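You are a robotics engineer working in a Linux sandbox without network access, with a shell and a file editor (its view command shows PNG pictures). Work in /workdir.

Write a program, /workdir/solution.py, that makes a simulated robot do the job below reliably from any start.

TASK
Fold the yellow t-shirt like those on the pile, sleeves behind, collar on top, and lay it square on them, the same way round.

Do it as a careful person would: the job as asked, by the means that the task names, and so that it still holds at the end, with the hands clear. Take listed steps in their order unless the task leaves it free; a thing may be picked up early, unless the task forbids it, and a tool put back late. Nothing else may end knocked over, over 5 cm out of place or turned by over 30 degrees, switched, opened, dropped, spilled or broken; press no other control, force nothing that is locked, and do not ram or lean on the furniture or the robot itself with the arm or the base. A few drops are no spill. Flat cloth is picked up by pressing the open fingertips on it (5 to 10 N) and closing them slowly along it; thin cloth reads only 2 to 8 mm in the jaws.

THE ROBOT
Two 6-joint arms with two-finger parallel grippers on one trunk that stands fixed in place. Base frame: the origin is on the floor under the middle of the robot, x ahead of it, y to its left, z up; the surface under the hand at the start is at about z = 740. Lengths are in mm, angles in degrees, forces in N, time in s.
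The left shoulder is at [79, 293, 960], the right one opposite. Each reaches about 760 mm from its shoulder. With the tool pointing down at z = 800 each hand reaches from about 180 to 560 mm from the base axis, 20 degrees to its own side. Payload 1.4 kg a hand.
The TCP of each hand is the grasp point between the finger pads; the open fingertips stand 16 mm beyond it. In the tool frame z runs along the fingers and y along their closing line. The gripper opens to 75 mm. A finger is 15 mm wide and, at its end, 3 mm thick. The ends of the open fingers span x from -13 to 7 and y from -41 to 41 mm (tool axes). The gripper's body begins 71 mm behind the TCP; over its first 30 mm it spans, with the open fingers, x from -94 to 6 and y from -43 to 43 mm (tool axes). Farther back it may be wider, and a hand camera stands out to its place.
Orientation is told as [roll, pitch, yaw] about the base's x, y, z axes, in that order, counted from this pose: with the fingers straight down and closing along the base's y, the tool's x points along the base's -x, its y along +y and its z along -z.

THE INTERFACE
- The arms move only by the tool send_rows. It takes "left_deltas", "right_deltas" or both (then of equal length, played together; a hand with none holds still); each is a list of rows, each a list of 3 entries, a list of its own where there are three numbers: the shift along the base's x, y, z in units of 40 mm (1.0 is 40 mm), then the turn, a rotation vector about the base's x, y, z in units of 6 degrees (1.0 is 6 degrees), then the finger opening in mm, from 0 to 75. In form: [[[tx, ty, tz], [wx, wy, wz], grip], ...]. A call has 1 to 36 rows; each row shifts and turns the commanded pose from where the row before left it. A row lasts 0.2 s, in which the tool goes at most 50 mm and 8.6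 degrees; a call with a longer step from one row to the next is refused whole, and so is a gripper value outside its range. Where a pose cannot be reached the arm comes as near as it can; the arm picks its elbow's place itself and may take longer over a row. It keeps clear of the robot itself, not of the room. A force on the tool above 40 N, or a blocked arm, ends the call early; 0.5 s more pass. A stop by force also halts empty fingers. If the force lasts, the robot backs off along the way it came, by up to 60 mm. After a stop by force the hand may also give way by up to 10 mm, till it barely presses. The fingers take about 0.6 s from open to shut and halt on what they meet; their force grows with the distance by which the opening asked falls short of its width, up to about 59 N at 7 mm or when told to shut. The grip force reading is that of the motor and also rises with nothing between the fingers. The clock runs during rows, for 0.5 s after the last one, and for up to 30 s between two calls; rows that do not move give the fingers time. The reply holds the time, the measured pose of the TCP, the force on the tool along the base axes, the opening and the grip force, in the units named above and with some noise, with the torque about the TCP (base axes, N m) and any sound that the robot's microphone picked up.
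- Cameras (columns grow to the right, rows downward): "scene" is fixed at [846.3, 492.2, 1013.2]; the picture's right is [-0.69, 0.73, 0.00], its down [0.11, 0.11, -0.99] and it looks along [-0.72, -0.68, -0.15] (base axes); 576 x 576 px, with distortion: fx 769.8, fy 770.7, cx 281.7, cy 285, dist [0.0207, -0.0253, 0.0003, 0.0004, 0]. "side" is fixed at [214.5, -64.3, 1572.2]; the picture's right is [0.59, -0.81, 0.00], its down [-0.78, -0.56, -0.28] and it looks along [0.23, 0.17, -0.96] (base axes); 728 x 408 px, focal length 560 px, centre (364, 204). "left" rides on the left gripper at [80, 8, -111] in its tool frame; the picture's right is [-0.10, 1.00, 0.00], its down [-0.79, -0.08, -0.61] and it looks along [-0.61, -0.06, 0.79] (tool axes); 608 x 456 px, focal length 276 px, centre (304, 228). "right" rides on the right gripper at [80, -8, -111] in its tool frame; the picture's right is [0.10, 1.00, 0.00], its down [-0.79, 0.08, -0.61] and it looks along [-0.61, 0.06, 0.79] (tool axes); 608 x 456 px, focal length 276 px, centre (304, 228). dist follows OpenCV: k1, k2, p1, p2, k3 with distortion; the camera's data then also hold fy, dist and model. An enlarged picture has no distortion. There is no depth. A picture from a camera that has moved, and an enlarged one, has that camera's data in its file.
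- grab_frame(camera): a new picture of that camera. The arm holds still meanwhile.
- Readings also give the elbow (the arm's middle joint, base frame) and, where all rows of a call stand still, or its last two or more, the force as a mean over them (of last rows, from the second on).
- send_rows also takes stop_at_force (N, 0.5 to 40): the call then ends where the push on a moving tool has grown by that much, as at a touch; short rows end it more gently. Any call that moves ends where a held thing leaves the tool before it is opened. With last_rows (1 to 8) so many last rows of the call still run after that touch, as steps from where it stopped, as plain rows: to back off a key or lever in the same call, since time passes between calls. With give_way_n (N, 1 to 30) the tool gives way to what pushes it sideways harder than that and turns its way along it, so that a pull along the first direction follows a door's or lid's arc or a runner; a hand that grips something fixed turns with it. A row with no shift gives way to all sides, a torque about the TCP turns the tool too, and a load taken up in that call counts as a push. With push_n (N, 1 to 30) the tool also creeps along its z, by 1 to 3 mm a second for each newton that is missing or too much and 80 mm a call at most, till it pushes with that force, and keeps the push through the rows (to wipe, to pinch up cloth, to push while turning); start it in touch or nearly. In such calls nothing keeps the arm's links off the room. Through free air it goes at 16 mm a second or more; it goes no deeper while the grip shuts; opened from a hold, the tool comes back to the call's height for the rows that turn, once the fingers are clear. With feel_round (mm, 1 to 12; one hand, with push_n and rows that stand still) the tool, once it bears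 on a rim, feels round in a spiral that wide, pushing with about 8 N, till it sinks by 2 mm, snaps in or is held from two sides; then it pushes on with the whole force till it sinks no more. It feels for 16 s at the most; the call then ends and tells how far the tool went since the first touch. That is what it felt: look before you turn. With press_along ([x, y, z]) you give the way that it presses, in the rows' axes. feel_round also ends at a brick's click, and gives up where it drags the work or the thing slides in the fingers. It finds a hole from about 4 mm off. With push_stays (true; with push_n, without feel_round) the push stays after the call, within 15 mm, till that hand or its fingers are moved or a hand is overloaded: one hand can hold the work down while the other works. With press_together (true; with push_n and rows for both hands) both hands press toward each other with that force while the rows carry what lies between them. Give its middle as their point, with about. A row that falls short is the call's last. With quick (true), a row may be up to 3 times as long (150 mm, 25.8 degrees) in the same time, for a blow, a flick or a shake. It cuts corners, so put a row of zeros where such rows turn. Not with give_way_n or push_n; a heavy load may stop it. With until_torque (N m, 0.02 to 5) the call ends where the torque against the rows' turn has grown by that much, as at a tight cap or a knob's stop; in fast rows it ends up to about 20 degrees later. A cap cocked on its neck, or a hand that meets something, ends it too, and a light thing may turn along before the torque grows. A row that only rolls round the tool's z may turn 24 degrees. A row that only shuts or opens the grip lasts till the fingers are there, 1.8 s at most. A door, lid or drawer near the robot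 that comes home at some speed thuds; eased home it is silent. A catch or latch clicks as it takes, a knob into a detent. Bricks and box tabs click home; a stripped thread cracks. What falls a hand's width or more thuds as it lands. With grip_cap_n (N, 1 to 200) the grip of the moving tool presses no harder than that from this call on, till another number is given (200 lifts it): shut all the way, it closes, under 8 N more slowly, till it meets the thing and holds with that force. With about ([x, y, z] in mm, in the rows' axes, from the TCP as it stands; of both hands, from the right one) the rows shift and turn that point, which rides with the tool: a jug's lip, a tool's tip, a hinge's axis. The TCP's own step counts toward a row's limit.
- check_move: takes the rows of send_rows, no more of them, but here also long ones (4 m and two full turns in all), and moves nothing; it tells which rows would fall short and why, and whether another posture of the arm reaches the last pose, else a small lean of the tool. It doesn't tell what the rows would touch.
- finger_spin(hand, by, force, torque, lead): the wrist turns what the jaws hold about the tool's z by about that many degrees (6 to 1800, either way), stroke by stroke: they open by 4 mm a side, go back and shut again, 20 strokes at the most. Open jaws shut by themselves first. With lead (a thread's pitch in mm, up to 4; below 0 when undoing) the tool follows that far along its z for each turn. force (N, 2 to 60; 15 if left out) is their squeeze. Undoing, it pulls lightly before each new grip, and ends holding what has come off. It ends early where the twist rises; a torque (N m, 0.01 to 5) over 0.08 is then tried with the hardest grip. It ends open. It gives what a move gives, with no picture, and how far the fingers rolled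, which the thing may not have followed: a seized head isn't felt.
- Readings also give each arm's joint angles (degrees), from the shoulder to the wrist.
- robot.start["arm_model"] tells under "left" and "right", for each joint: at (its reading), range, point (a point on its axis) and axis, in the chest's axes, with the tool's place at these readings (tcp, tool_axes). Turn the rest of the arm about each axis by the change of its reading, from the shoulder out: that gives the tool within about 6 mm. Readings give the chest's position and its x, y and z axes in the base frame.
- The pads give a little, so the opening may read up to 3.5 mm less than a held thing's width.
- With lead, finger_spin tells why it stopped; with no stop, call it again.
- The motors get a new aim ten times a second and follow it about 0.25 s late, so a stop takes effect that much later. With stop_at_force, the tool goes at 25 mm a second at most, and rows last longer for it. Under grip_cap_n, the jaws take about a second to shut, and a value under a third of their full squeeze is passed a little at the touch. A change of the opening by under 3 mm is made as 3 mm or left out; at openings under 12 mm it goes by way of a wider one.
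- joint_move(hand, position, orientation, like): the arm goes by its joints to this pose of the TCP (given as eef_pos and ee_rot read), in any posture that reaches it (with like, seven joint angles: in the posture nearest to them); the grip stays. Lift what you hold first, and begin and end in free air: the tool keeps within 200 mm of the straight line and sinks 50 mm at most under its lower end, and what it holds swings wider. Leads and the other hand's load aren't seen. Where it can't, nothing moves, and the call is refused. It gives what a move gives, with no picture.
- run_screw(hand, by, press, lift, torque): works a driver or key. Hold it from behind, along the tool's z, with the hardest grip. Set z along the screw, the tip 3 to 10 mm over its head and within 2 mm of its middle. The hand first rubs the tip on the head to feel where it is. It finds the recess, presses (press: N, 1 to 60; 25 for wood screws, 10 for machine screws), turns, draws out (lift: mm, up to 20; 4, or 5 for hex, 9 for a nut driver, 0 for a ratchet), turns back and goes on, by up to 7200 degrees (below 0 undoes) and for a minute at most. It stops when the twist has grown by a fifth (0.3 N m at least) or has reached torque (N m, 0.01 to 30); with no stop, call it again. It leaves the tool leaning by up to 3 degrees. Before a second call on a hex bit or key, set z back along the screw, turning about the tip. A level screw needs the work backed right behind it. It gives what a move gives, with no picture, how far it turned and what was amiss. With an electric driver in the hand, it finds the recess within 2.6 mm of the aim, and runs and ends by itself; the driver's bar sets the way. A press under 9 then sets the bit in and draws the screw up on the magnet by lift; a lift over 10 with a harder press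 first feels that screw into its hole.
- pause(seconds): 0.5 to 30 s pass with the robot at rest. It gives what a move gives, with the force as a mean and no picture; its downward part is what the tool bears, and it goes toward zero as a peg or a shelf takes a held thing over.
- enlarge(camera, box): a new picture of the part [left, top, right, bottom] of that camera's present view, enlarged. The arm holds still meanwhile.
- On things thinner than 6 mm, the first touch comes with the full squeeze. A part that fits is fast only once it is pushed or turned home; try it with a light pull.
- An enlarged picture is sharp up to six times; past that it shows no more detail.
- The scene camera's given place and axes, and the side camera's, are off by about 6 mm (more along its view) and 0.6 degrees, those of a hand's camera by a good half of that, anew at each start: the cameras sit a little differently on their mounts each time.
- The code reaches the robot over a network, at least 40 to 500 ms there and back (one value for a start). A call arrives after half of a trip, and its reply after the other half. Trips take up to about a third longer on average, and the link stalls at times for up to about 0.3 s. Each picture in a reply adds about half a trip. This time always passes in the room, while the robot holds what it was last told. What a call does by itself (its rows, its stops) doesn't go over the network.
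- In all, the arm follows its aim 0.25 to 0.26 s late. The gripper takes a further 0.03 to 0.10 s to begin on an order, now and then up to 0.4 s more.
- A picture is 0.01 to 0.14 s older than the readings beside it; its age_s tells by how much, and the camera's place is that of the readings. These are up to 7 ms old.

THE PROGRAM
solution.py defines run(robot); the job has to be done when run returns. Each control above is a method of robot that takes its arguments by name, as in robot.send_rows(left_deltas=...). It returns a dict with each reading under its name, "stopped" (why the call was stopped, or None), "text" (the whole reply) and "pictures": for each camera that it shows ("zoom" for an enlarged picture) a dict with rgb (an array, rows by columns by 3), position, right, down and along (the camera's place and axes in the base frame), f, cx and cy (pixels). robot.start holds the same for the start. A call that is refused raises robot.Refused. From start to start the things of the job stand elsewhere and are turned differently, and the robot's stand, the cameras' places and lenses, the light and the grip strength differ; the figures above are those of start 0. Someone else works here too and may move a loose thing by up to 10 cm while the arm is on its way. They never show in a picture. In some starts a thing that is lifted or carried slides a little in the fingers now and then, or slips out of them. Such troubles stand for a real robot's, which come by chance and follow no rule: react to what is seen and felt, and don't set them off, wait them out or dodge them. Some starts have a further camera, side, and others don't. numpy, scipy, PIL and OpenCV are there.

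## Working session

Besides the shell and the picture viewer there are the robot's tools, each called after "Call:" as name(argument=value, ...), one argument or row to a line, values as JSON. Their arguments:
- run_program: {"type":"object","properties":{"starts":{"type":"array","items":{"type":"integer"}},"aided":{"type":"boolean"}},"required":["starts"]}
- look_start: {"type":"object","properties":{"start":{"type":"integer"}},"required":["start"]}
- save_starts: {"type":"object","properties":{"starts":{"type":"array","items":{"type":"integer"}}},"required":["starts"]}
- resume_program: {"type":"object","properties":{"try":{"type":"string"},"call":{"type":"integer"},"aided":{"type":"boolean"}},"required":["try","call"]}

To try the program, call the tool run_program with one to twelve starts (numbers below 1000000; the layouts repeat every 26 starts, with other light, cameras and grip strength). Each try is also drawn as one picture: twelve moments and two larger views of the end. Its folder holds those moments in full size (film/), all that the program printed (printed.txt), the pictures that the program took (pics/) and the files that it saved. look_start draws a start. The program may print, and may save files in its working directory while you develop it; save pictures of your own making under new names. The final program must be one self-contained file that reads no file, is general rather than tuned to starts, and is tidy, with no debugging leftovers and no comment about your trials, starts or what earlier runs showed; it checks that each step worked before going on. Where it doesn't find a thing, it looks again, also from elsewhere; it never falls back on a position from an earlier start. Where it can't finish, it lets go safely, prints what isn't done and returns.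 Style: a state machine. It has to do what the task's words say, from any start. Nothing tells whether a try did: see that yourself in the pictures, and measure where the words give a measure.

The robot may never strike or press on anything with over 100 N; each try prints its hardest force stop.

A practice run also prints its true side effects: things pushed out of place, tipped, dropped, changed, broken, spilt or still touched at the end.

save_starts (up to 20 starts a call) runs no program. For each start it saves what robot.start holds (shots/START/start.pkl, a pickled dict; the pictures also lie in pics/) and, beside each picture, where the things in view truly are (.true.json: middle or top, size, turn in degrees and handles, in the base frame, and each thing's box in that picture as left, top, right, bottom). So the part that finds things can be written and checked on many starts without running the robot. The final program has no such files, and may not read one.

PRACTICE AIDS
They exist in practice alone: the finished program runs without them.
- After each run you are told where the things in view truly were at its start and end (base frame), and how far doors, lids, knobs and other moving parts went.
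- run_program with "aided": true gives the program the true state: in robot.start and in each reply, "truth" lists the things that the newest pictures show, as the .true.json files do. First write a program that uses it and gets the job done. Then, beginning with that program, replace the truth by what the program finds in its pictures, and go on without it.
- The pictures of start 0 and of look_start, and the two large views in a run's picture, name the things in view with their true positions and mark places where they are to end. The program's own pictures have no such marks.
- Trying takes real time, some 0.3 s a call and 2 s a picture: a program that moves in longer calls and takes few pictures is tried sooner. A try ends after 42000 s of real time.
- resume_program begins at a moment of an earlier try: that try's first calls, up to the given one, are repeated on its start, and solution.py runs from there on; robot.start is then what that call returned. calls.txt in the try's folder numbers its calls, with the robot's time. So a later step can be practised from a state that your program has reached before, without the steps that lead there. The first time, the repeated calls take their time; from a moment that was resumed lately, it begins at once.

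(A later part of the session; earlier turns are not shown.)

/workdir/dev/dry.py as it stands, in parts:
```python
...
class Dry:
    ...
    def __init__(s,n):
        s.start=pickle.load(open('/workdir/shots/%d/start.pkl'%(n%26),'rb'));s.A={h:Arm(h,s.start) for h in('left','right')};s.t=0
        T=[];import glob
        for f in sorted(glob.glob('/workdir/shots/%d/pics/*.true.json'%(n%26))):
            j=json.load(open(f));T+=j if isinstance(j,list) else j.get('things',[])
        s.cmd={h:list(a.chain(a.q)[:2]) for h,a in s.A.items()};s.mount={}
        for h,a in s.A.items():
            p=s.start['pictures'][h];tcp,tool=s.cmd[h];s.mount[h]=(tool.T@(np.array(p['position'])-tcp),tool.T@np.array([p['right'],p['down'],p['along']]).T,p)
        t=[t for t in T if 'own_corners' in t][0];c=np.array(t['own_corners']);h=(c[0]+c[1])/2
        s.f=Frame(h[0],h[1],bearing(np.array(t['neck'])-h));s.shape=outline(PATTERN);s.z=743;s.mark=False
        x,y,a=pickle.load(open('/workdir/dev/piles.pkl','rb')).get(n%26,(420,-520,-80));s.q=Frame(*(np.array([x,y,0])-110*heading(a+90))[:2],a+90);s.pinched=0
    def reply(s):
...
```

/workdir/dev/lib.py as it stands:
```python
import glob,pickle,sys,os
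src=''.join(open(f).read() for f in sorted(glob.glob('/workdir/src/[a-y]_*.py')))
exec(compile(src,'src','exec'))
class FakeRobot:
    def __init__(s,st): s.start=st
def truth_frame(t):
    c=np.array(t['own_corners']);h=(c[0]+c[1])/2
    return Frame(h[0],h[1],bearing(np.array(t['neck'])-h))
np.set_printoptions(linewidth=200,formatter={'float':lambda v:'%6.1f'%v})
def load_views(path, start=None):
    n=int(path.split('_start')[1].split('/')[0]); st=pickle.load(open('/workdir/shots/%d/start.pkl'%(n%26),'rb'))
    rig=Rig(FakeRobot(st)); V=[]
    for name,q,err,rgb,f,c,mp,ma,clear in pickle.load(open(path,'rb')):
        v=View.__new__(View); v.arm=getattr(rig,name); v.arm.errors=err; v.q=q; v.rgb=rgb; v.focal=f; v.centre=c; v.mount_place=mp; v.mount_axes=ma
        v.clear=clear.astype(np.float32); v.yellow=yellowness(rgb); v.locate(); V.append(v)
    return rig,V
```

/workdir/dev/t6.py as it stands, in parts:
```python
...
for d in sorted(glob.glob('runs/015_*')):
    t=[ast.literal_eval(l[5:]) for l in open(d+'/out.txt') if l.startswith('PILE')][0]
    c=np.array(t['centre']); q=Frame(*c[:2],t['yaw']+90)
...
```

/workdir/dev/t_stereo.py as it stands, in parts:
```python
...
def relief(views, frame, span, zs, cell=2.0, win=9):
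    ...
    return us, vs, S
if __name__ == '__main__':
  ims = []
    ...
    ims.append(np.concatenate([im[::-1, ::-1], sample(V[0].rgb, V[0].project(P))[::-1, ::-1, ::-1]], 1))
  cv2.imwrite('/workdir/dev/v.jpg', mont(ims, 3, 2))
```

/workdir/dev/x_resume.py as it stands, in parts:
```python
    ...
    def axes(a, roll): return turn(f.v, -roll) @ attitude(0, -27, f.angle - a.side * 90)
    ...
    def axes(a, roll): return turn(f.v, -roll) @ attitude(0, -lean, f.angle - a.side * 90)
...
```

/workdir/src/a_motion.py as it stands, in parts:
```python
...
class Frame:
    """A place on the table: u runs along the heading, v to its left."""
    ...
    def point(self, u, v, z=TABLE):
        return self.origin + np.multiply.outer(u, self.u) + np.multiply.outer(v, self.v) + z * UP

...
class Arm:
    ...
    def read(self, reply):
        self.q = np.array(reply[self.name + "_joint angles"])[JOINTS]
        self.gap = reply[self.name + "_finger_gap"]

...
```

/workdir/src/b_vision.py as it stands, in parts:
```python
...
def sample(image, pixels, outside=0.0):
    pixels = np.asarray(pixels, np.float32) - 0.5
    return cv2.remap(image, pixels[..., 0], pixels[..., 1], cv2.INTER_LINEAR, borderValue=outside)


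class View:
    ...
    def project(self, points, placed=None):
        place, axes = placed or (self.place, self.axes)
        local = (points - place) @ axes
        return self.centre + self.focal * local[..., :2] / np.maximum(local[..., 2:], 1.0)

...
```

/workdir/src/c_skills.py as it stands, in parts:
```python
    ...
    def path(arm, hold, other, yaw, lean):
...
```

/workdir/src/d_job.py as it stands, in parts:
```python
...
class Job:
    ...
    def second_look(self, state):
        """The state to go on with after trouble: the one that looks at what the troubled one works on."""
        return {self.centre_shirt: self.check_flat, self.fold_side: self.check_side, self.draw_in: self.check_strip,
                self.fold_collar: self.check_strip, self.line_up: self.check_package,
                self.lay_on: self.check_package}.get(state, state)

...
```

```bash
cd /workdir; cat > dev/sheet.py <<'E'
"""contact sheet: sheet.py RUN kind[,kind] [starts...] ; one column per start, one row per picked look"""
import sys,re,ast; sys.path.insert(0,'/workdir/dev')
from lib import *
exec(open('/workdir/dev/relief.py').read())
def truths(d):
    out={}
    for l in open(d+'/out.txt'):
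        if l.startswith('TRUTH') and not l.startswith('TRUTH trace'): out[l.split()[1]]=ast.literal_eval(l[l.index('{'):])
    return out
def top(V,f,span,z,cell=1.25,power=12,one=None):
    us=np.arange(span[0][1],span[0][0],-cell); vs=np.arange(span[1][1],span[1][0],-cell)
    P=f.point(*np.meshgrid(us,vs,indexing='ij'),z); im=0; tot=0
    for v in (V if one is None else [V[one]]):
        px,o=v.project(P),P-v.place
        w=(sample(v.clear,px)>.99)*(o@v.axes[:,2]>30)*(o[...,2]**2/(o**2).sum(-1))**power
        im=im+w[...,None]*sample(v.rgb,px); tot=tot+w
    return np.ascontiguousarray((im/np.maximum(tot,1e-30)[...,None]).astype(np.uint8)[...,::-1])
def label(im,t): cv2.putText(im,t,(3,14),0,0.5,(0,0,255),1,cv2.LINE_AA); return im
def grid(rows):
    h=[max(i.shape[0] for i in r) for r in rows]; W=max(sum(i.shape[1]+2 for i in r) for r in rows); out=np.zeros((sum(h)+2*len(h),W,3),np.uint8); y=0
    for r,hh in zip(rows,h):
        x=0
        for i in r: out[y:y+i.shape[0],x:x+i.shape[1]]=i; x+=i.shape[1]+2
        y+=hh+2
    return out
def dirs(run,starts=()): return sorted([d for d in glob.glob('/workdir/runs/%s_*'%run) if not starts or d.split('start')[1] in starts],key=lambda d:int(d.split('start')[1]))
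def looks(d,kind): return sorted(glob.glob(d+'/v_??_%s.pkl'%kind))
if __name__=='__main__':
    rows=[]
    for spec in sys.argv[2].split(','):
        kind,i=spec.split(':'); row=[]
        for d in dirs(sys.argv[1],sys.argv[3:]):
            L=looks(d,kind)
            try: p=L[int(i)]
            except IndexError: continue
            rig,V=load_views(p); n=d.split('start')[1]
            if kind in('check_side','check_strip','check_flat'):
                x0=250 if kind!='check_strip' else 205
                t=truths(d).get(os.path.basename(p)[2:-4]); y=t['neck'][1] if t else 10
                im=top(V,Frame(x0,y/2+5,0),((0,500),(-135,135)),748,1.9)
            else:
                t=truths(d)[os.path.basename(p)[2:-4]]; c=np.array(t['centre'] if kind!='inspect' else t['pile'][0]); z=765 if kind!='inspect' else 825
                a=0 if kind!='inspect' else t['pile'][1]+90
                im=top(V,Frame(*c[:2],a),((-150,150),(-140,140)),z,1.6)
            row.append(label(im,n+' '+os.path.basename(p)[2:4]))
        rows.append(row)
    cv2.imwrite('/workdir/dev/v.jpg',grid(rows),[cv2.IMWRITE_JPEG_QUALITY,88])
E
python3 dev/sheet.py 023 check_side:0,check_side:-1,check_strip:0; for d in runs/023_*; do echo "== $d"; grep -E '^(STRIP|PACKAGE|PILE|OVERHANG|SCOOP|TROUBLE)' $d/out.txt | cut -c1-170; done
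```

```text
== runs/023_start1021
PILE [342.6 -420.1] 15.2 L 218 W 178 neck 3 like 1.8 800.2082775584594
STRIP [480.0 -8.3] -1.7 L 439 W 170 neck -1 like 2.5 [[-83, -91, -89, -85, -83, -81, -83, -83, -83], [85, 87, 87, 87, 87, 87, 83, 79, 75]]
STRIP [469.5 -7.6] -1.5 L 443 W 170 neck 1 like 2.5 [[-91, -91, -87, -85, -83, -83, -83, -85, -85], [87, 87, 89, 87, 89, 87, 83, 81, 77]]
PACKAGE [321.4 -4.1] 178.2 L 228 W 182 neck 12 like 0.4
PACKAGE [302.1 -129.7] 7.5 L 225 W 182 neck 9 like 1.1
PACKAGE [299.0 -132.9] 16.2 L 226 W 182 neck 10 like 0.5
PILE [341.8 -419.0] 15.8 L 210 W 176 neck 0 like 1.8 805.7309260049052
SCOOP 5.6 [307.4 -186.3 766.6]
OVERHANG [1.0 8.9 15.0 -3.0]
OVERHANG [-1.0 10.4 13.0 -1.0]
OVERHANG [-1.0 10.3 13.0 -1.0]
== runs/023_start1049
PILE [427.3 -344.9] -15.5 L 216 W 179 neck 5 like 1.7 800.5341799279782
TROUBLE check_side Trouble('the right hand does not reach [480.0 -73.0 935.0]')
TROUBLE check_side Trouble('the right hand does not reach [480.0 -73.0 935.0]')
TROUBLE check_side Trouble('the right hand does not reach [480.0 -73.0 935.0]')
== runs/023_start1078
PILE [352.7 -508.3] -11.5 L 214 W 178 neck 3 like 1.5 802.2747870671748
TROUBLE check_side Trouble('left hand out of reach, approached as far as the arm can: row 1 (row 1: the arm would meet the other arm; short by 29.0 mm and 2.0 degrees)')
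STRIP [479.7 6.5] -1.5 L 433 W 168 neck 1 like -1.0 [[-89, -85, -85, -83, -83, -81, -81, -79, -79], [83, 83, 85, 85, 85, 83, 81, 77, 73]]
STRIP [464.2 4.9] -1.7 L 441 W 166 neck -1 like 2.6 [[-89, -87, -85, -83, -83, -81, -81, -79, -77], [85, 85, 85, 85, 83, 83, 81, 77, 73]]
PACKAGE [318.7 9.4] 176.7 L 221 W 176 neck -1 like 2.6
PACKAGE [402.0 -220.8] -24.5 L 217 W 178 neck 1 like 2.1
PACKAGE [407.4 -228.0] -10.4 L 219 W 174 neck 1 like 2.0
PILE [352.2 -509.8] -11.8 L 214 W 178 neck 3 like 1.6 802.6606190111851
SCOOP 6.5 [391.9 -275.5 762.4]
OVERHANG [-3.0 6.5 18.0 12.0]
== runs/023_start1108
PILE [430.7 -394.5] -30.6 L 214 W 178 neck 4 like 2.1 798.5404857048335
STRIP [490.3 7.8] 2.1 L 441 W 170 neck 3 like 2.7 [[-87, -87, -85, -85, -83, -83, -85, -87, -87], [79, 83, 89, 87, 87, 87, 85, 81, 79]]
STRIP [464.5 1.5] 0.7 L 443 W 170 neck 3 like 2.5 [[-91, -87, -85, -85, -83, -83, -85, -87, -87], [81, 85, 89, 87, 87, 87, 85, 81, 77]]
PACKAGE [320.6 -3.3] 178.4 L 202 W 178 neck -5 like 1.6
PACKAGE [491.3 -180.1] -36.8 L 231 W 180 neck -3 like 2.0
PACKAGE [560.7 -158.3] -28.0 L 229 W 178 neck -3 like 2.1
PILE [430.3 -394.2] -30.4 L 215 W 178 neck 4 like 2.0 798.8277313602393
TROUBLE lay_on Trouble('the jaws do not hold all layers of the shirt')
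PACKAGE [559.3 -157.4] -28.1 L 231 W 182 neck -3 like 2.4
PILE [427.7 -396.4] -29.8 L 214 W 180 neck 3 like 2.0 798.4985605254253
TROUBLE lay_on Trouble('the jaws do not hold all layers of the shirt')
PACKAGE [559.7 -155.9] -28.3 L 231 W 178 neck -5 like 2.4
PILE [425.9 -397.2] -29.3 L 215 W 178 neck -1 like 2.1 798.7548504530312
SCOOP 5.3 [531.1 -194.5 760.1]
OVERHANG [-3.0 8.2 10.0 12.0]
== runs/023_start1137
PILE [508.8 -578.4] 18.6 L 218 W 178 neck 5 like 1.7 795.1282910678874
STRIP [482.6 -3.0] 0.6 L 435 W 168 neck 5 like 2.2 [[-81, -83, -83, -85, -85, -85, -85, -83, -81], [83, 83, 83, 85, 85, 83, 83, 85, 83]]
STRIP [455.8 -1.5] 0.9 L 432 W 172 neck 7 like 2.5 [[-83, -83, -87, -87, -89, -87, -85, -81, -75], [85, 85, 85, 85, 87, 85, 85, 85, 81]]
TROUBLE fold_collar Trouble("left hand out of reach, approached as far as the arm can: row 8 (row 8: the arm would meet the robot's body; short by 6.0 mm and 0.0 degrees)
STRIP [245.5 -32.2] 7.6 L 58 W 164 neck 59 like -0.9 [[-37, -61, -65], [103, 107, -41]]
PACKAGE [320.4 3.5] -173.5 L 223 W 178 neck 13 like 0.3
PACKAGE [420.1 -287.3] 2.0 L 216 W 178 neck -11 like -0.7
PACKAGE [422.4 -301.7] 20.0 L 219 W 178 neck -10 like -1.4
PILE [511.6 -580.0] 18.5 L 214 W 174 neck 5 like 2.3 796.46724134221
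SCOOP 6.4 [433.2 -350.5 764.4]
OVERHANG [-1.0 5.4 46.0 -10.0]
OVERHANG [1.0 8.1 32.0 -8.0]
OVERHANG [-1.0 7.2 32.0 -8.0]
== runs/023_start1165
TROUBLE find_pile Trouble('the left hand does not reach [380.0 250.0 1000.0]')
TROUBLE find_pile Trouble('the left hand does not reach [380.0 250.0 1000.0]')
TROUBLE find_pile Trouble('the left hand does not reach [380.0 250.0 1000.0]')
== runs/023_start1192
PILE [473.0 -488.6] -18.8 L 212 W 182 neck 3 like 1.9 802.3714116259101
TROUBLE fold_side Trouble('right hand out of reach, approached as far as the arm can: row 7 (row 7: the arm would meet the other arm; short by 13.0 mm and 3.0 degrees)')
TROUBLE check_side Trouble('the left hand does not reach [480.0 117.0 935.0]')
TROUBLE check_side Trouble('the left hand does not reach [480.0 117.0 935.0]')
TROUBLE check_side Trouble('the left hand does not reach [480.0 117.0 935.0]')
== runs/023_start1219
PILE [501.4 -497.4] -29.8 L 214 W 178 neck 5 like 1.8 800.6684410539448
STRIP [486.1 1.3] -0.8 L 441 W 178 neck -1 like 1.2 [[-95, -93, -91, -89, -87, -85, -83, -81, -75], [87, 91, 91, 91, 91, 87, 85, 81, 77]]
STRIP [464.6 -1.3] -1.8 L 441 W 180 neck -3 like 1.4 [[-95, -95, -93, -91, -89, -87, -85, -81, -77], [89, 93, 93, 93, 91, 87, 85, 81, 77]]
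PACKAGE [317.1 0.1] 178.6 L 228 W 182 neck -3 like 2.4
PACKAGE [489.4 -250.5] -40.6 L 226 W 182 neck -1 like 2.6
PACKAGE [632.4 -246.1] -27.2 L 226 W 184 neck 1 like 3.0
PILE [500.9 -498.6] -29.8 L 218 W 179 neck 5 like 2.0 797.9532399114108
TROUBLE lay_on Trouble('the jaws do not hold all layers of the shirt')
PACKAGE [632.7 -246.5] -27.1 L 225 W 182 neck -1 like 2.6
PILE [502.2 -498.7] -29.3 L 215 W 180 neck 4 like 2.1 798.7973262444607
TROUBLE lay_on Trouble('the jaws do not hold all layers of the shirt')
PACKAGE [632.6 -243.9] -27.0 L 226 W 180 neck -3 like 2.6
PILE [501.9 -498.6] -29.8 L 214 W 178 neck 5 like 2.0 799.604914040313
SCOOP 4.8 [604.0 -285.0 760.6]
OVERHANG [-3.0 4.2 20.0 6.0]
OVERHANG [-3.0 3.7 20.0 6.0]
OVERHANG [-3.0 3.0 20.0 4.0]
== runs/023_start1246
PILE [486.1 -345.6] -9.9 L 216 W 182 neck 4 like 2.0 800.8459237362833
STRIP [496.9 33.4] 11.9 L 445 W 178 neck 1 like 2.4 [[-95, -97, -95, -91, -89, -87, -85, -83, -77], [93, 95, 93, 91, 91, 89, 85, 81, 75]]
STRIP [461.8 14.8] 7.4 L 446 W 182 neck 5 like 2.6 [[-99, -101, -99, -93, -91, -89, -85, -81, -75], [101, 101, 95, 93, 91, 89, 85, 83, 79]]
PACKAGE [303.8 -5.2] -172.1 L 238 W 196 neck -1 like 0.4
TROUBLE line_up Trouble('the right hand does not reach [304.0 -5.0 818.0]')
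PACKAGE [303.0 -3.8] -171.9 L 239 W 194 neck 1 like 0.0
PACKAGE [442.8 -98.2] -24.8 L 235 W 194 neck -3 like 1.2
PACKAGE [516.4 -73.4] -8.7 L 234 W 194 neck -1 like 1.5
PILE [486.3 -346.3] -10.0 L 217 W 182 neck 4 like 2.1 800.2944969747026
SCOOP 4.5 [500.5 -131.2 764.1]
OVERHANG [-1.0 2.5 4.0 10.0]
== runs/023_start938
PILE [535.3 -361.7] -2.0 L 214 W 182 neck 2 like 1.9 802.6358911095047
STRIP [483.1 7.8] 2.0 L 444 W 178 neck 3 like 2.7 [[-99, -93, -91, -89, -89, -85, -85, -81, -81], [85, 93, 93, 91, 89, 87, 85, 81, 77]]
STRIP [466.8 7.2] 1.4 L 445 W 178 neck 3 like 2.7 [[-99, -95, -91, -89, -89, -85, -85, -83, -81], [93, 95, 93, 91, 89, 87, 85, 81, 77]]
PACKAGE [316.1 3.8] -178.5 L 230 W 194 neck -15 like 1.3
PACKAGE [449.8 -111.8] -3.2 L 228 W 194 neck -9 like 1.0
PACKAGE [534.6 -84.1] -1.2 L 227 W 194 neck -9 like 1.7
PILE [537.1 -362.7] -2.1 L 215 W 182 neck 4 like 2.1 800.1024046550876
SCOOP 6.1 [526.6 -141.5 764.4]
OVERHANG [-1.0 4.4 44.0 -7.0]
OVERHANG [-1.0 7.4 28.0 -4.0]
OVERHANG [-1.0 7.6 28.0 -4.0]
== runs/023_start965
PILE [375.6 -499.3] 18.7 L 215 W 176 neck 1 like 2.0 795.8384934660786
STRIP [484.3 0.5] 1.7 L 438 W 168 neck 2 like 2.0 [[-87, -85, -83, -83, -83, -83, -83, -85, -83], [81, 83, 85, 85, 85, 85, 85, 81, 81]]
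STRIP [463.3 -1.0] 1.2 L 439 W 169 neck -1 like 2.1 [[-87, -85, -85, -85, -85, -83, -83, -85, -85], [83, 85, 85, 85, 85, 85, 85, 81, 81]]
PACKAGE [318.8 -3.2] -177.7 L 221 W 174 neck -5 like 3.1
PACKAGE [304.8 -221.1] 14.9 L 215 W 174 neck -3 like 2.3
PILE [376.9 -499.4] 18.6 L 212 W 174 neck 3 like 2.1 797.8281667322666
SCOOP 8.2 [311.3 -270.7 764.1]
OVERHANG [1.0 1.9 20.0 -2.0]
OVERHANG [-1.0 3.8 17.0 0.0]
OVERHANG [-1.0 3.9 16.0 0.0]
== runs/023_start994
PILE [319.2 -298.6] 10.3 L 214 W 180 neck 3 like 1.5 805.3550922416878
STRIP [487.4 32.8] 9.8 L 443 W 182 neck -3 like 2.7 [[-89, -91, -93, -95, -93, -89, -87, -87, -81], [91, 91, 93, 93, 93, 91, 89, 85, 83]]
STRIP [465.7 21.6] 7.7 L 444 W 186 neck -2 like 2.6 [[-91, -93, -93, -95, -93, -89, -89, -87, -79], [95, 93, 93, 93, 93, 91, 89, 87, 83]]
PACKAGE [322.1 5.8] -173.1 L 227 W 188 neck 12 like 0.9
PACKAGE [299.6 -8.8] 27.2 L 225 W 186 neck 7 like 1.0
PACKAGE [297.1 -15.1] 20.4 L 222 W 188 neck 5 like 0.7
PACKAGE [295.7 -16.1] 18.6 L 223 W 188 neck 1 like 0.7
PILE [319.6 -299.4] 10.5 L 215 W 180 neck 2 like 1.7 804.1708729761614
SCOOP 6.8 [307.1 -70.8 767.6]
OVERHANG [-5.0 13.7 25.0 5.0]
OVERHANG [-5.0 13.8 19.0 5.0]
OVERHANG [-5.0 13.8 21.0 5.0]
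```

View /workdir/dev/v.jpg

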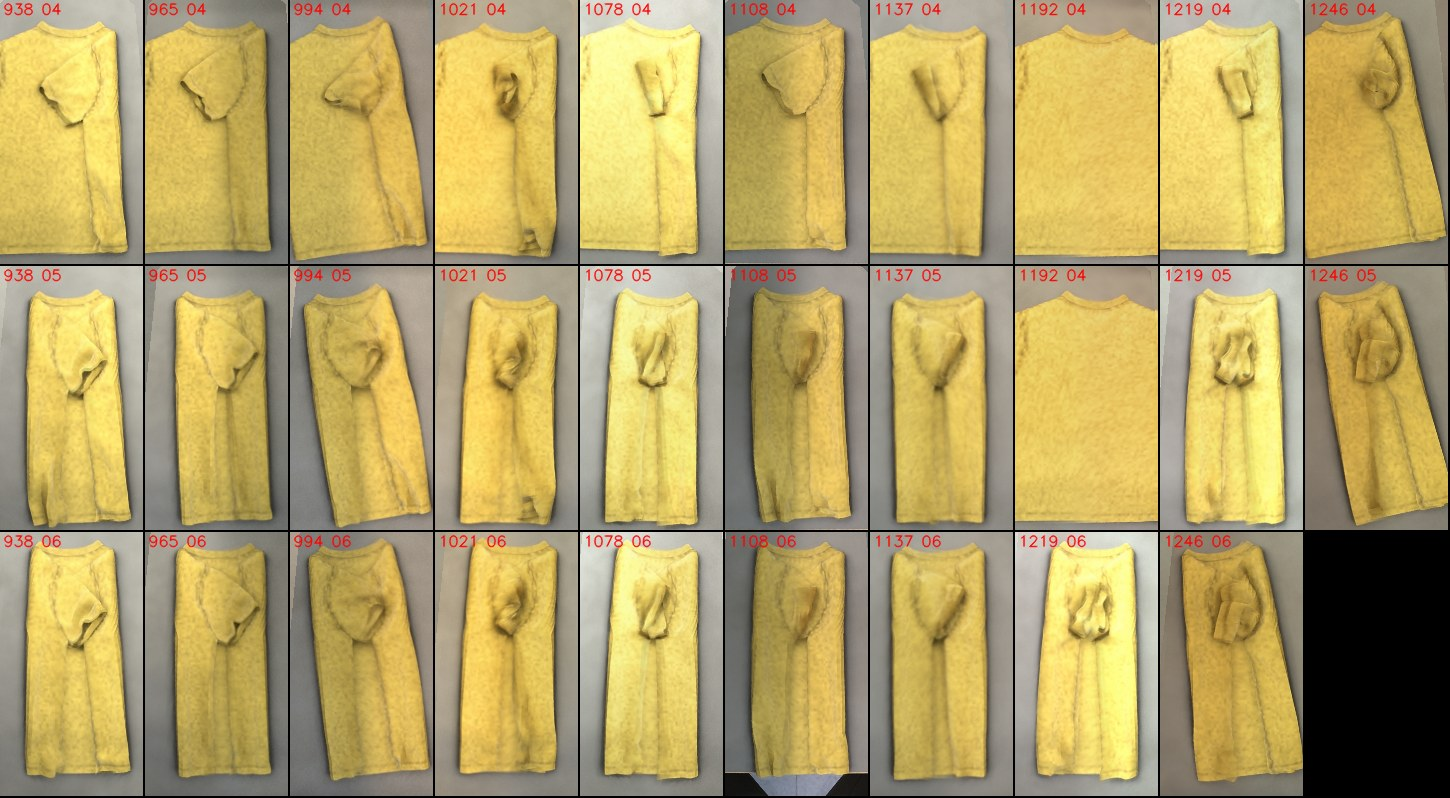

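```bash
cd /workdir; python3 dev/sheet.py 023 check_package:0,check_package:1,check_package:-1,inspect:0,inspect:-1
```

```text
(no output)
```

View /workdir/dev/v.jpg

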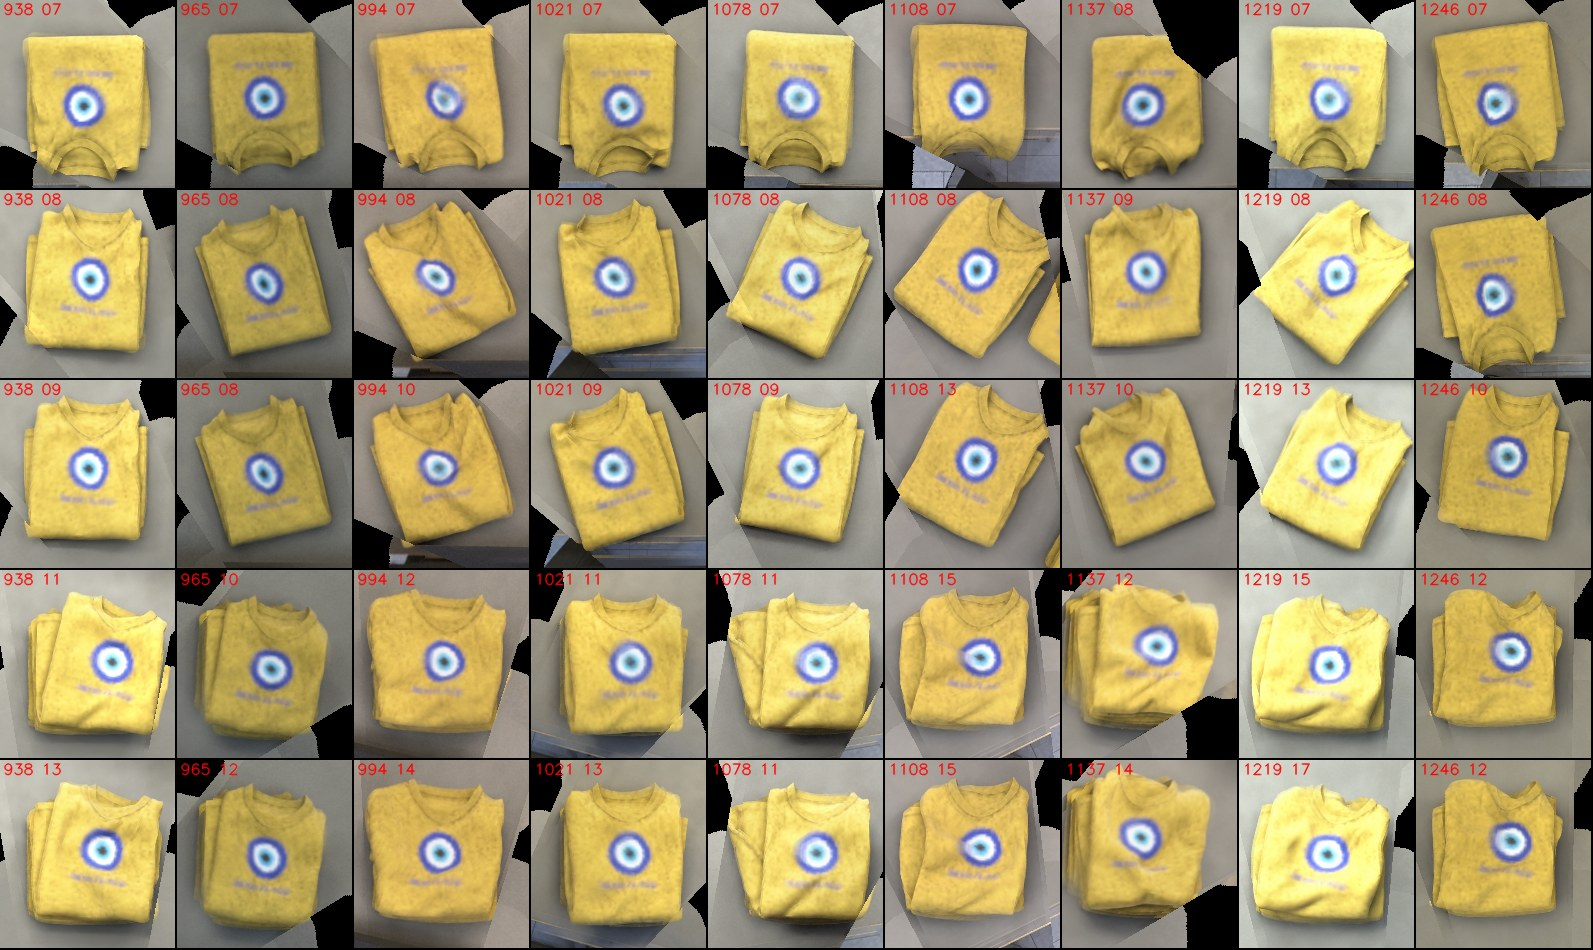

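```bash
cd /workdir && wc -l src/*.py dev/*.py && cat src/a_motion.py
```

```text
   390 src/a_motion.py
   323 src/b_vision.py
   315 src/c_skills.py
   236 src/d_job.py
    60 dev/camfit.py
    46 dev/dbg.py
    68 dev/dry.py
    47 dev/dry_old.py
    82 dev/e1.py
    15 dev/e10.py
    17 dev/e11.py
    35 dev/e2.py
   111 dev/e3.py
    37 dev/e4.py
   151 dev/e5.py
   201 dev/e6.py
    11 dev/e7.py
    10 dev/e8.py
    10 dev/e9.py
    14 dev/fric.py
    69 dev/globfit.py
    99 dev/hook.py
    50 dev/kin.py
    16 dev/lib.py
    18 dev/mont.py
    55 dev/relief.py
    47 dev/sheet.py
    10 dev/show.py
    21 dev/stiff.py
    14 dev/survey.py
     9 dev/t3.py
     7 dev/t4.py
     9 dev/t5.py
    16 dev/t6.py
    17 dev/t_cal.py
     9 dev/t_mask.py
    19 dev/t_pile.py
    15 dev/t_pile2.py
    19 dev/t_reach.py
    35 dev/t_stereo.py
    20 dev/tpl.py
    17 dev/tplfit.py
     1 dev/v0.py
    11 dev/v1.py
   160 dev/x_parts.py
   216 dev/x_resume.py
    54 dev/x_slide.py
  3212 total
"""Fold a t-shirt that lies face down and lay it square on the pile beside it."""
from collections import Counter

import cv2
import numpy as np
from scipy.spatial.transform import Rotation

TABLE = 740.0                                   # height of the work surface
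UP = np.array([0.0, 0.0, 1.0])
TOOL_DOWN = np.diag([-1.0, 1.0, -1.0])
TIP = np.array([-3.0, 0.0, 16.0])               # between the fingertips, tool axes
JOINTS = [0, 1, 3, 4, 5, 6]                     # the readings that are real joints
STICTION = np.array([0.35, 1.1, 1.0, 1.1, 0.4, 0.7])     # degrees a joint trails its aim
SOFTNESS = np.array([0.72, 0.72, 0.72, 5.7, 5.7, 5.7])   # degrees per N m
CAMERA = np.array([83.0, 0.0, -127.0])          # a hand's camera from the fingertips, tool axes


class Trouble(Exception):
    """A step could not be carried out as planned."""


# ---------------------------------------------------------------- geometry

def turn(axis, degrees):
    """Rotation matrix about a unit axis."""
    x, y, z = axis
    c, s = np.cos(np.radians(degrees)), np.sin(np.radians(degrees))
    k = 1 - c
    return np.array([[c + x * x * k, x * y * k - z * s, x * z * k + y * s],
                     [y * x * k + z * s, c + y * y * k, y * z * k - x * s],
                     [z * x * k - y * s, z * y * k + x * s, c + z * z * k]])


def rotvec(matrix):
    return Rotation.from_matrix(matrix).as_rotvec(degrees=True)


def from_rotvec(vector):
    angle = np.linalg.norm(vector)
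    return turn(vector / angle, angle) if angle > 1e-9 else np.eye(3)


def attitude(roll=0.0, pitch=0.0, yaw=0.0):
    """Tool axes for the robot's own roll, pitch and yaw."""
    return turn(UP, yaw) @ turn((0, 1, 0), pitch) @ turn((1, 0, 0), roll) @ TOOL_DOWN


def heading(degrees):
    return np.array([np.cos(np.radians(degrees)), np.sin(np.radians(degrees)), 0.0])


def bearing(vector):
    return float(np.degrees(np.arctan2(vector[1], vector[0])))


def wrap(degrees):
    return (degrees + 180.0) % 360.0 - 180.0


def ease(count):
    """Fractions of a motion that starts and ends softly, without the leading zero."""
    t = np.arange(1, count + 1) / count
    return 0.4 * t + 0.6 * (3 - 2 * t) * t * t


class Frame:
    """A place on the table: u runs along the heading, v to its left."""

    def __init__(self, x, y, angle):
        self.origin = np.array([x, y, 0.0])
        self.angle = float(angle)
        self.u, self.v = heading(angle), heading(angle + 90)

    def point(self, u, v, z=TABLE):
        return self.origin + np.multiply.outer(u, self.u) + np.multiply.outer(v, self.v) + z * UP

    def local(self, points):
        offset = np.asarray(points)[..., :2] - self.origin[:2]
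        return np.stack([offset @ self.u[:2], offset @ self.v[:2]], -1)


class Pose:
    """Fingertip place, tool axes, finger opening and downward press of one hand."""

    def __init__(self, tip, axes, grip, press=0.0):
        self.tip, self.axes, self.grip, self.press = np.array(tip, float), axes, grip, press

    def but(self, shift=0.0, **changes):
        fields = dict(tip=self.tip + shift, axes=self.axes, grip=self.grip, press=self.press)
        return Pose(**{**fields, **changes})

    def toward(self, other, t):
        axes = from_rotvec(t * rotvec(other.axes @ self.axes.T)) @ self.axes
        return Pose(self.tip + t * (other.tip - self.tip), axes,
                    self.grip + t * (other.grip - self.grip),
                    self.press + t * (other.press - self.press))


# ---------------------------------------------------------------- the arms

class Arm:
    """Kinematics, calibration and command state of one arm."""

    def __init__(self, name, start):
        model, chest = start["arm_model"][name], np.array(start["chest position"])
        self.name, self.side = name, 1 if name == "left" else -1
        self.zero = np.array(model["at"])[JOINTS]
        self.limits = np.array(model["range"])[JOINTS]
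        self.points = np.array(model["point"])[JOINTS] + chest
        axes = np.array(model["axis"])[JOINTS]
        self.axes = axes / np.linalg.norm(axes, axis=1)[:, None]
        self.tcp = np.array(model["tcp"]) + chest
        self.tool = Rotation.from_matrix(np.array(model["tool_axes"]).T).as_matrix()
        self.errors = np.zeros(15)      # joint zeros, camera turn and shift, base shift
        self.read(start)
        self.aim = self.q.copy()        # the joint angles that the robot is commanded to
        self.trim = np.zeros(6)
        self.goal = self.pose()

    def read(self, reply):
        self.q = np.array(reply[self.name + "_joint angles"])[JOINTS]
        self.gap = reply[self.name + "_finger_gap"]

    def holds(self):
        """Whether there is cloth between the jaws."""
        return self.goal.grip == 0 and 0.6 < self.gap < 25

    def chain(self, q):
        """TCP, tool axes, and every joint's point and axis at these joint angles."""
        rot, shift, points, axes = np.eye(3), np.zeros(3), [], []
        for point, axis, angle in zip(self.points, self.axes, q - self.zero):
            points.append(rot @ point + shift)
            axes.append(rot @ axis)
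            step = turn(axis, angle)
            shift = shift + rot @ (point - step @ point)
            rot = rot @ step
        return rot @ self.tcp + shift, rot @ self.tool, np.array(points), np.array(axes)

    def true_chain(self, q, errors=None):
        errors = self.errors if errors is None else errors
        tcp, tool, points, axes = self.chain(q + errors[:6])
        return tcp + errors[12:], tool, points + errors[12:], axes

    def pose(self, q=None):
        tcp, tool, _, _ = self.true_chain(self.q if q is None else q)
        return Pose(tcp + tool @ TIP, tool, self.gap)

    def solve(self, pose, seed=None, margin=3.5):
        """Joint readings that put the hand at the pose, or None."""
        q = np.array(self.q if seed is None else seed)
        target = pose.tip - pose.axes @ TIP
        low, high = self.limits[:, 0] + margin, self.limits[:, 1] - margin
        low[2] = 20 + margin                    # the elbow is never stretched straight
        for _ in range(40):
            tcp, tool, points, axes = self.true_chain(q)
            miss = np.r_[target - tcp, 200 * np.radians(rotvec(pose.axes @ tool.T))]
            if np.linalg.norm(miss) < 0.3:
                return q
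            jacobian = np.c_[np.cross(axes, tcp - points), 200 * axes].T
            step = np.degrees(jacobian.T @ np.linalg.solve(jacobian @ jacobian.T + 100 * np.eye(6), miss))
            moved = np.clip(q + step * min(1.0, 25 / np.abs(step).max()), low, high)
            if np.abs(moved - q).max() < 0.01:
                break
            q = moved
        return None

    def leans(self, tips, yaws, least=0.0):
        """For a path of tips, tool axes that lean about the closing line no more than reach demands."""
        pitches, q = [least], self.zero
        for tip, yaw in zip(tips, np.broadcast_to(yaws, len(tips))):
            tip = tip + 15 * heading(bearing(tip - self.points[0]))       # reach to spare
            for pitch in np.arange(max(least, pitches[-1] - 4), 62, 2):
                found = self.solve(Pose(tip, attitude(0, -pitch, yaw), 0), q, margin=5)
                if found is not None:
                    break
            else:
                raise Trouble(f"the {self.name} hand does not reach {np.round(tip)}")
            q = found
            pitches.append(pitch)
        steps = np.abs(np.subtract.outer(np.arange(len(tips)), np.arange(len(tips))))
        pitches = (np.array(pitches[1:]) - 3.0 * steps).max(1)
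        return [attitude(0, -pitch, yaw) for pitch, yaw in zip(pitches, np.broadcast_to(yaws, len(tips)))]

    def within_reach(self, path):
        """The path with the tool tipped away from the shoulder, or toward it, as far as reach demands."""
        def tipped(pose, degrees):
            return pose.but(axes=turn(heading(bearing(pose.tip - self.points[0]) + 90), -degrees) @ pose.axes)
        needs, q = [], self.q
        for pose in path:
            last = needs[-1] if needs else 0
            for degrees in sorted(range(-40, 70, 2), key=lambda d: abs(d - np.sign(last) * max(abs(last) - 4, 0))):
                found = self.solve(tipped(pose, degrees), q, margin=5)
                if found is not None:
                    break
            else:
                raise Trouble(f"the {self.name} hand does not reach {np.round(pose.tip)}")
            q = found
            needs.append(degrees)
        slope = 2.5 * np.abs(np.subtract.outer(np.arange(len(path)), np.arange(len(path))))
        needs = np.maximum(needs - slope, 0).max(1) + np.minimum(needs + slope, 0).min(1)
        return [tipped(pose, degrees) for pose, degrees in zip(path, needs)]

    def aims(self, poses):
        """Joint commands for the poses, with a lead for friction and for the press."""
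        q, commands = self.q, []
        drag = np.clip((self.aim - self.q) / STICTION, -1, 1)
        for pose in poses:
            ahead = self.solve(pose, q, margin=1)
            if ahead is None:
                raise Trouble(f"the {self.name} hand does not reach {np.round(pose.tip)}")
            drag = np.clip(drag + (ahead - q) / 0.25, -1, 1)
            q = ahead
            _, _, points, axes = self.true_chain(q)
            torque = np.cross(axes, pose.tip - points) @ (-pose.press * UP) / 1000
            command = q + STICTION * drag + SOFTNESS * torque + self.trim
            commands.append(np.clip(command, self.limits[:, 0] + 1.5, self.limits[:, 1] - 1.5))
        return commands

    def rows(self, commands, grips):
        """Rows for send_rows, and for each the share that it uses of the longest step allowed."""
        tcp, tool, _, _ = self.chain(self.aim)
        rows, shares = [], []
        for command, grip in zip(commands, grips):
            next_tcp, next_tool, _, _ = self.chain(command)
            shift, spin = next_tcp - tcp, rotvec(next_tool @ tool.T)
            rows.append([(shift / 40).tolist(), (spin / 6).tolist(), float(np.clip(grip, 0, 75))])
            shares.append(max(np.linalg.norm(shift) / 48, np.linalg.norm(spin) / 8.3))
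            tcp, tool = next_tcp, next_tool
        return rows, shares


class Rig:
    """Moves both arms along poses given in true coordinates."""

    def __init__(self, robot):
        self.robot = robot
        self.left, self.right = Arm("left", robot.start), Arm("right", robot.start)
        self.arms = (self.left, self.right)

    def other(self, arm):
        return self.right if arm is self.left else self.left

    def take(self, reply):
        for arm in self.arms:
            arm.read(reply)

    def plan(self, paths):
        """Rows for paths played together; a step that is too long is split."""
        count = max(len(path) for path in paths.values())
        paths = {arm: path + [path[-1]] * (count - len(path)) for arm, path in paths.items()}
        aims = {arm: arm.aims(path) for arm, path in paths.items()}
        shares = [arm.rows(aims[arm], [0] * count)[1] for arm in paths]
        parts = np.ceil(np.max(shares, 0) * 1.02 + 1e-6).astype(int)
        plans = {}
        for arm, path in paths.items():
            commands, grips = [], []
            for before, after, pose, n in zip([arm.aim] + aims[arm], aims[arm], path, parts):
                commands += [before + (after - before) * k / n for k in range(1, n + 1)]
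                grips += [pose.grip] * n
            plans[arm] = commands, arm.rows(commands, grips)[0]
        return plans

    def follow(self, paths, **options):
        """Play one list of poses per arm. Raises Trouble where the robot stops or falls short."""
        plans = self.plan(paths)
        count = len(next(iter(plans.values()))[0])
        for first in range(0, count, 36):
            last = min(first + 36, count)
            deltas = {arm.name + "_deltas": rows[first:last] for arm, (_, rows) in plans.items()}
            reply = self.robot.send_rows(**deltas, **options)
            self.take(reply)
            short = [f"{key}: {reply[key]}" for key in reply if "out of reach" in key]
            if reply["stopped"] or short:
                for arm in paths:
                    arm.aim, arm.trim = arm.q.copy(), np.zeros(6)
                    arm.goal = arm.pose().but(grip=paths[arm][0].grip)
                raise Trouble(str(reply["stopped"] or short[0]))
            for arm, (commands, _) in plans.items():
                arm.aim = commands[last - 1]
        for arm, path in paths.items():
            arm.goal = path[-1]

    def carry(self, paths):
        """Follow paths on which the tools may tip as reach demands."""
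        self.follow({arm: arm.within_reach(path) for arm, path in paths.items()})

    def allows(self, paths):
        """Whether the arms can follow the paths, clear of the robot and of each other."""
        stride = -(-max(len(path) for path in paths.values()) // 35)
        thinned = {arm: path[stride - 1::stride] + path[-1:] for arm, path in paths.items()}
        try:
            deltas = {arm.name + "_deltas": arm.rows(arm.aims(path), [pose.grip for pose in path])[0]
                      for arm, path in thinned.items()}
        except Trouble:
            return False
        return "every row is in reach" in self.robot.check_move(**deltas)["text"]

    @staticmethod
    def line(legs, speed=30.0, spin=6.0):
        """Straight paths of equal length, for {arm: (from, to)}; speeds are per row."""
        count = 1
        for start, end in legs.values():
            count = max(count, np.linalg.norm(end.tip - start.tip) / speed,
                        np.linalg.norm(rotvec(end.axes @ start.axes.T)) / spin)
        return {arm: [start.toward(end, t).but(grip=end.grip) for t in ease(int(np.ceil(count)))]
                for arm, (start, end) in legs.items()}

    def route(self, *stations, speed=30.0, spin=6.0):
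        """Paths through stations, each a dict of poses by arm."""
        at = {arm: arm.goal for station in stations for arm in station}
        paths = {arm: [] for arm in at}
        for station in stations:
            legs = {arm: (at[arm], station.get(arm, at[arm])) for arm in at}
            for arm, part in self.line(legs, speed, spin).items():
                paths[arm] += part
            at.update(station)
        return paths

    def go(self, *stations, speed=30.0, spin=6.0):
        self.follow(self.route(*stations, speed=speed, spin=spin))

    def sweep(self, station):
        """Paths to a station through free air, straight in the joints."""
        legs, count = {}, 1
        for arm, pose in station.items():
            start, end = arm.solve(arm.goal, margin=0), arm.solve(pose, arm.zero)
            if end is None:
                raise Trouble(f"the {arm.name} hand does not reach {np.round(pose.tip)}")
            legs[arm] = arm.q if start is None else start, end
            count = max(count, np.linalg.norm(pose.tip - arm.goal.tip) / 36,
                        np.linalg.norm(rotvec(pose.axes @ arm.goal.axes.T)) / 6.3)
        paths = {}
        for arm, (start, end) in legs.items():
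            floor = min(arm.goal.tip[2], station[arm].tip[2])
            poses = [arm.pose(start + t * (end - start)) for t in ease(int(count) + 1)]
            paths[arm] = [pose.but(max(floor - pose.tip[2], 0) * UP, grip=station[arm].grip) for pose in poses]
        return paths

    def tries(self, station):
        """Move to the station if there is a clear way; tells whether there was."""
        for way in (self.sweep, self.route):
            paths = way(station)
            if self.allows(paths):
                self.follow(paths)
                return True
        return False

    def travel(self, station):
        """Bring empty hands to a station: together, or one by one with the other out of the way."""
        if self.tries(station):
            return
        for arm in self.arms:
            if not arm.holds() and not self.tries({arm: self.rest(arm)}):
                self.carry(self.route({arm: arm.goal.but(40 * UP)}))
                self.tries({arm: self.rest(arm)})
        for arm, pose in station.items():
            if not self.tries({arm: pose}):
                raise Trouble(f"the {arm.name} hand finds no clear way to {np.round(pose.tip)}")

    @staticmethod
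    def rest(arm):
        return Pose((340, arm.side * 250, 945), attitude(), 0)

    def withdraw(self):
        """From any state: open the jaws, lift the hands and bring the arms to rest by their joints."""
        for arm in self.arms:
            lift = np.clip(TABLE + 150 - arm.pose().tip[2], 0, 120)
            rows = [[[0, 0, share * lift / 40], [0, 0, 0], 30] for share in (0, 0.1, 0.2, 0.2, 0.25, 0.25)]
            self.take(self.robot.send_rows(**{arm.name + "_deltas": rows}))
        for arm in self.arms:
            pose = self.rest(arm)
            q = arm.solve(pose, arm.zero)
            tcp, tool, _, _ = arm.chain(q)
            angles = Rotation.from_matrix(tool @ TOOL_DOWN.T).as_euler("xyz", degrees=True)
            self.take(self.robot.joint_move(hand=arm.name, position=tcp.tolist(), orientation=angles.tolist(),
                                            like=np.insert(q, 2, 0).tolist()))
            arm.aim, arm.goal = q, pose.but(grip=30)

    def settle(self, arms, tolerance=2.0, tries=2):
        """Take out what friction has left between the hands and their goals."""
        for attempt in range(tries):
            off = [arm for arm in arms if np.linalg.norm(arm.pose().tip - arm.goal.tip) > tolerance]
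            if not off:
                break
            for arm in off:
                if attempt:
                    arm.trim = np.clip(arm.trim + 0.8 * (arm.solve(arm.goal) - arm.q), -1.5, 1.5)
            self.follow({arm: [arm.goal] * 2 for arm in off})
        for arm in arms:
            arm.trim = np.zeros(6)
```

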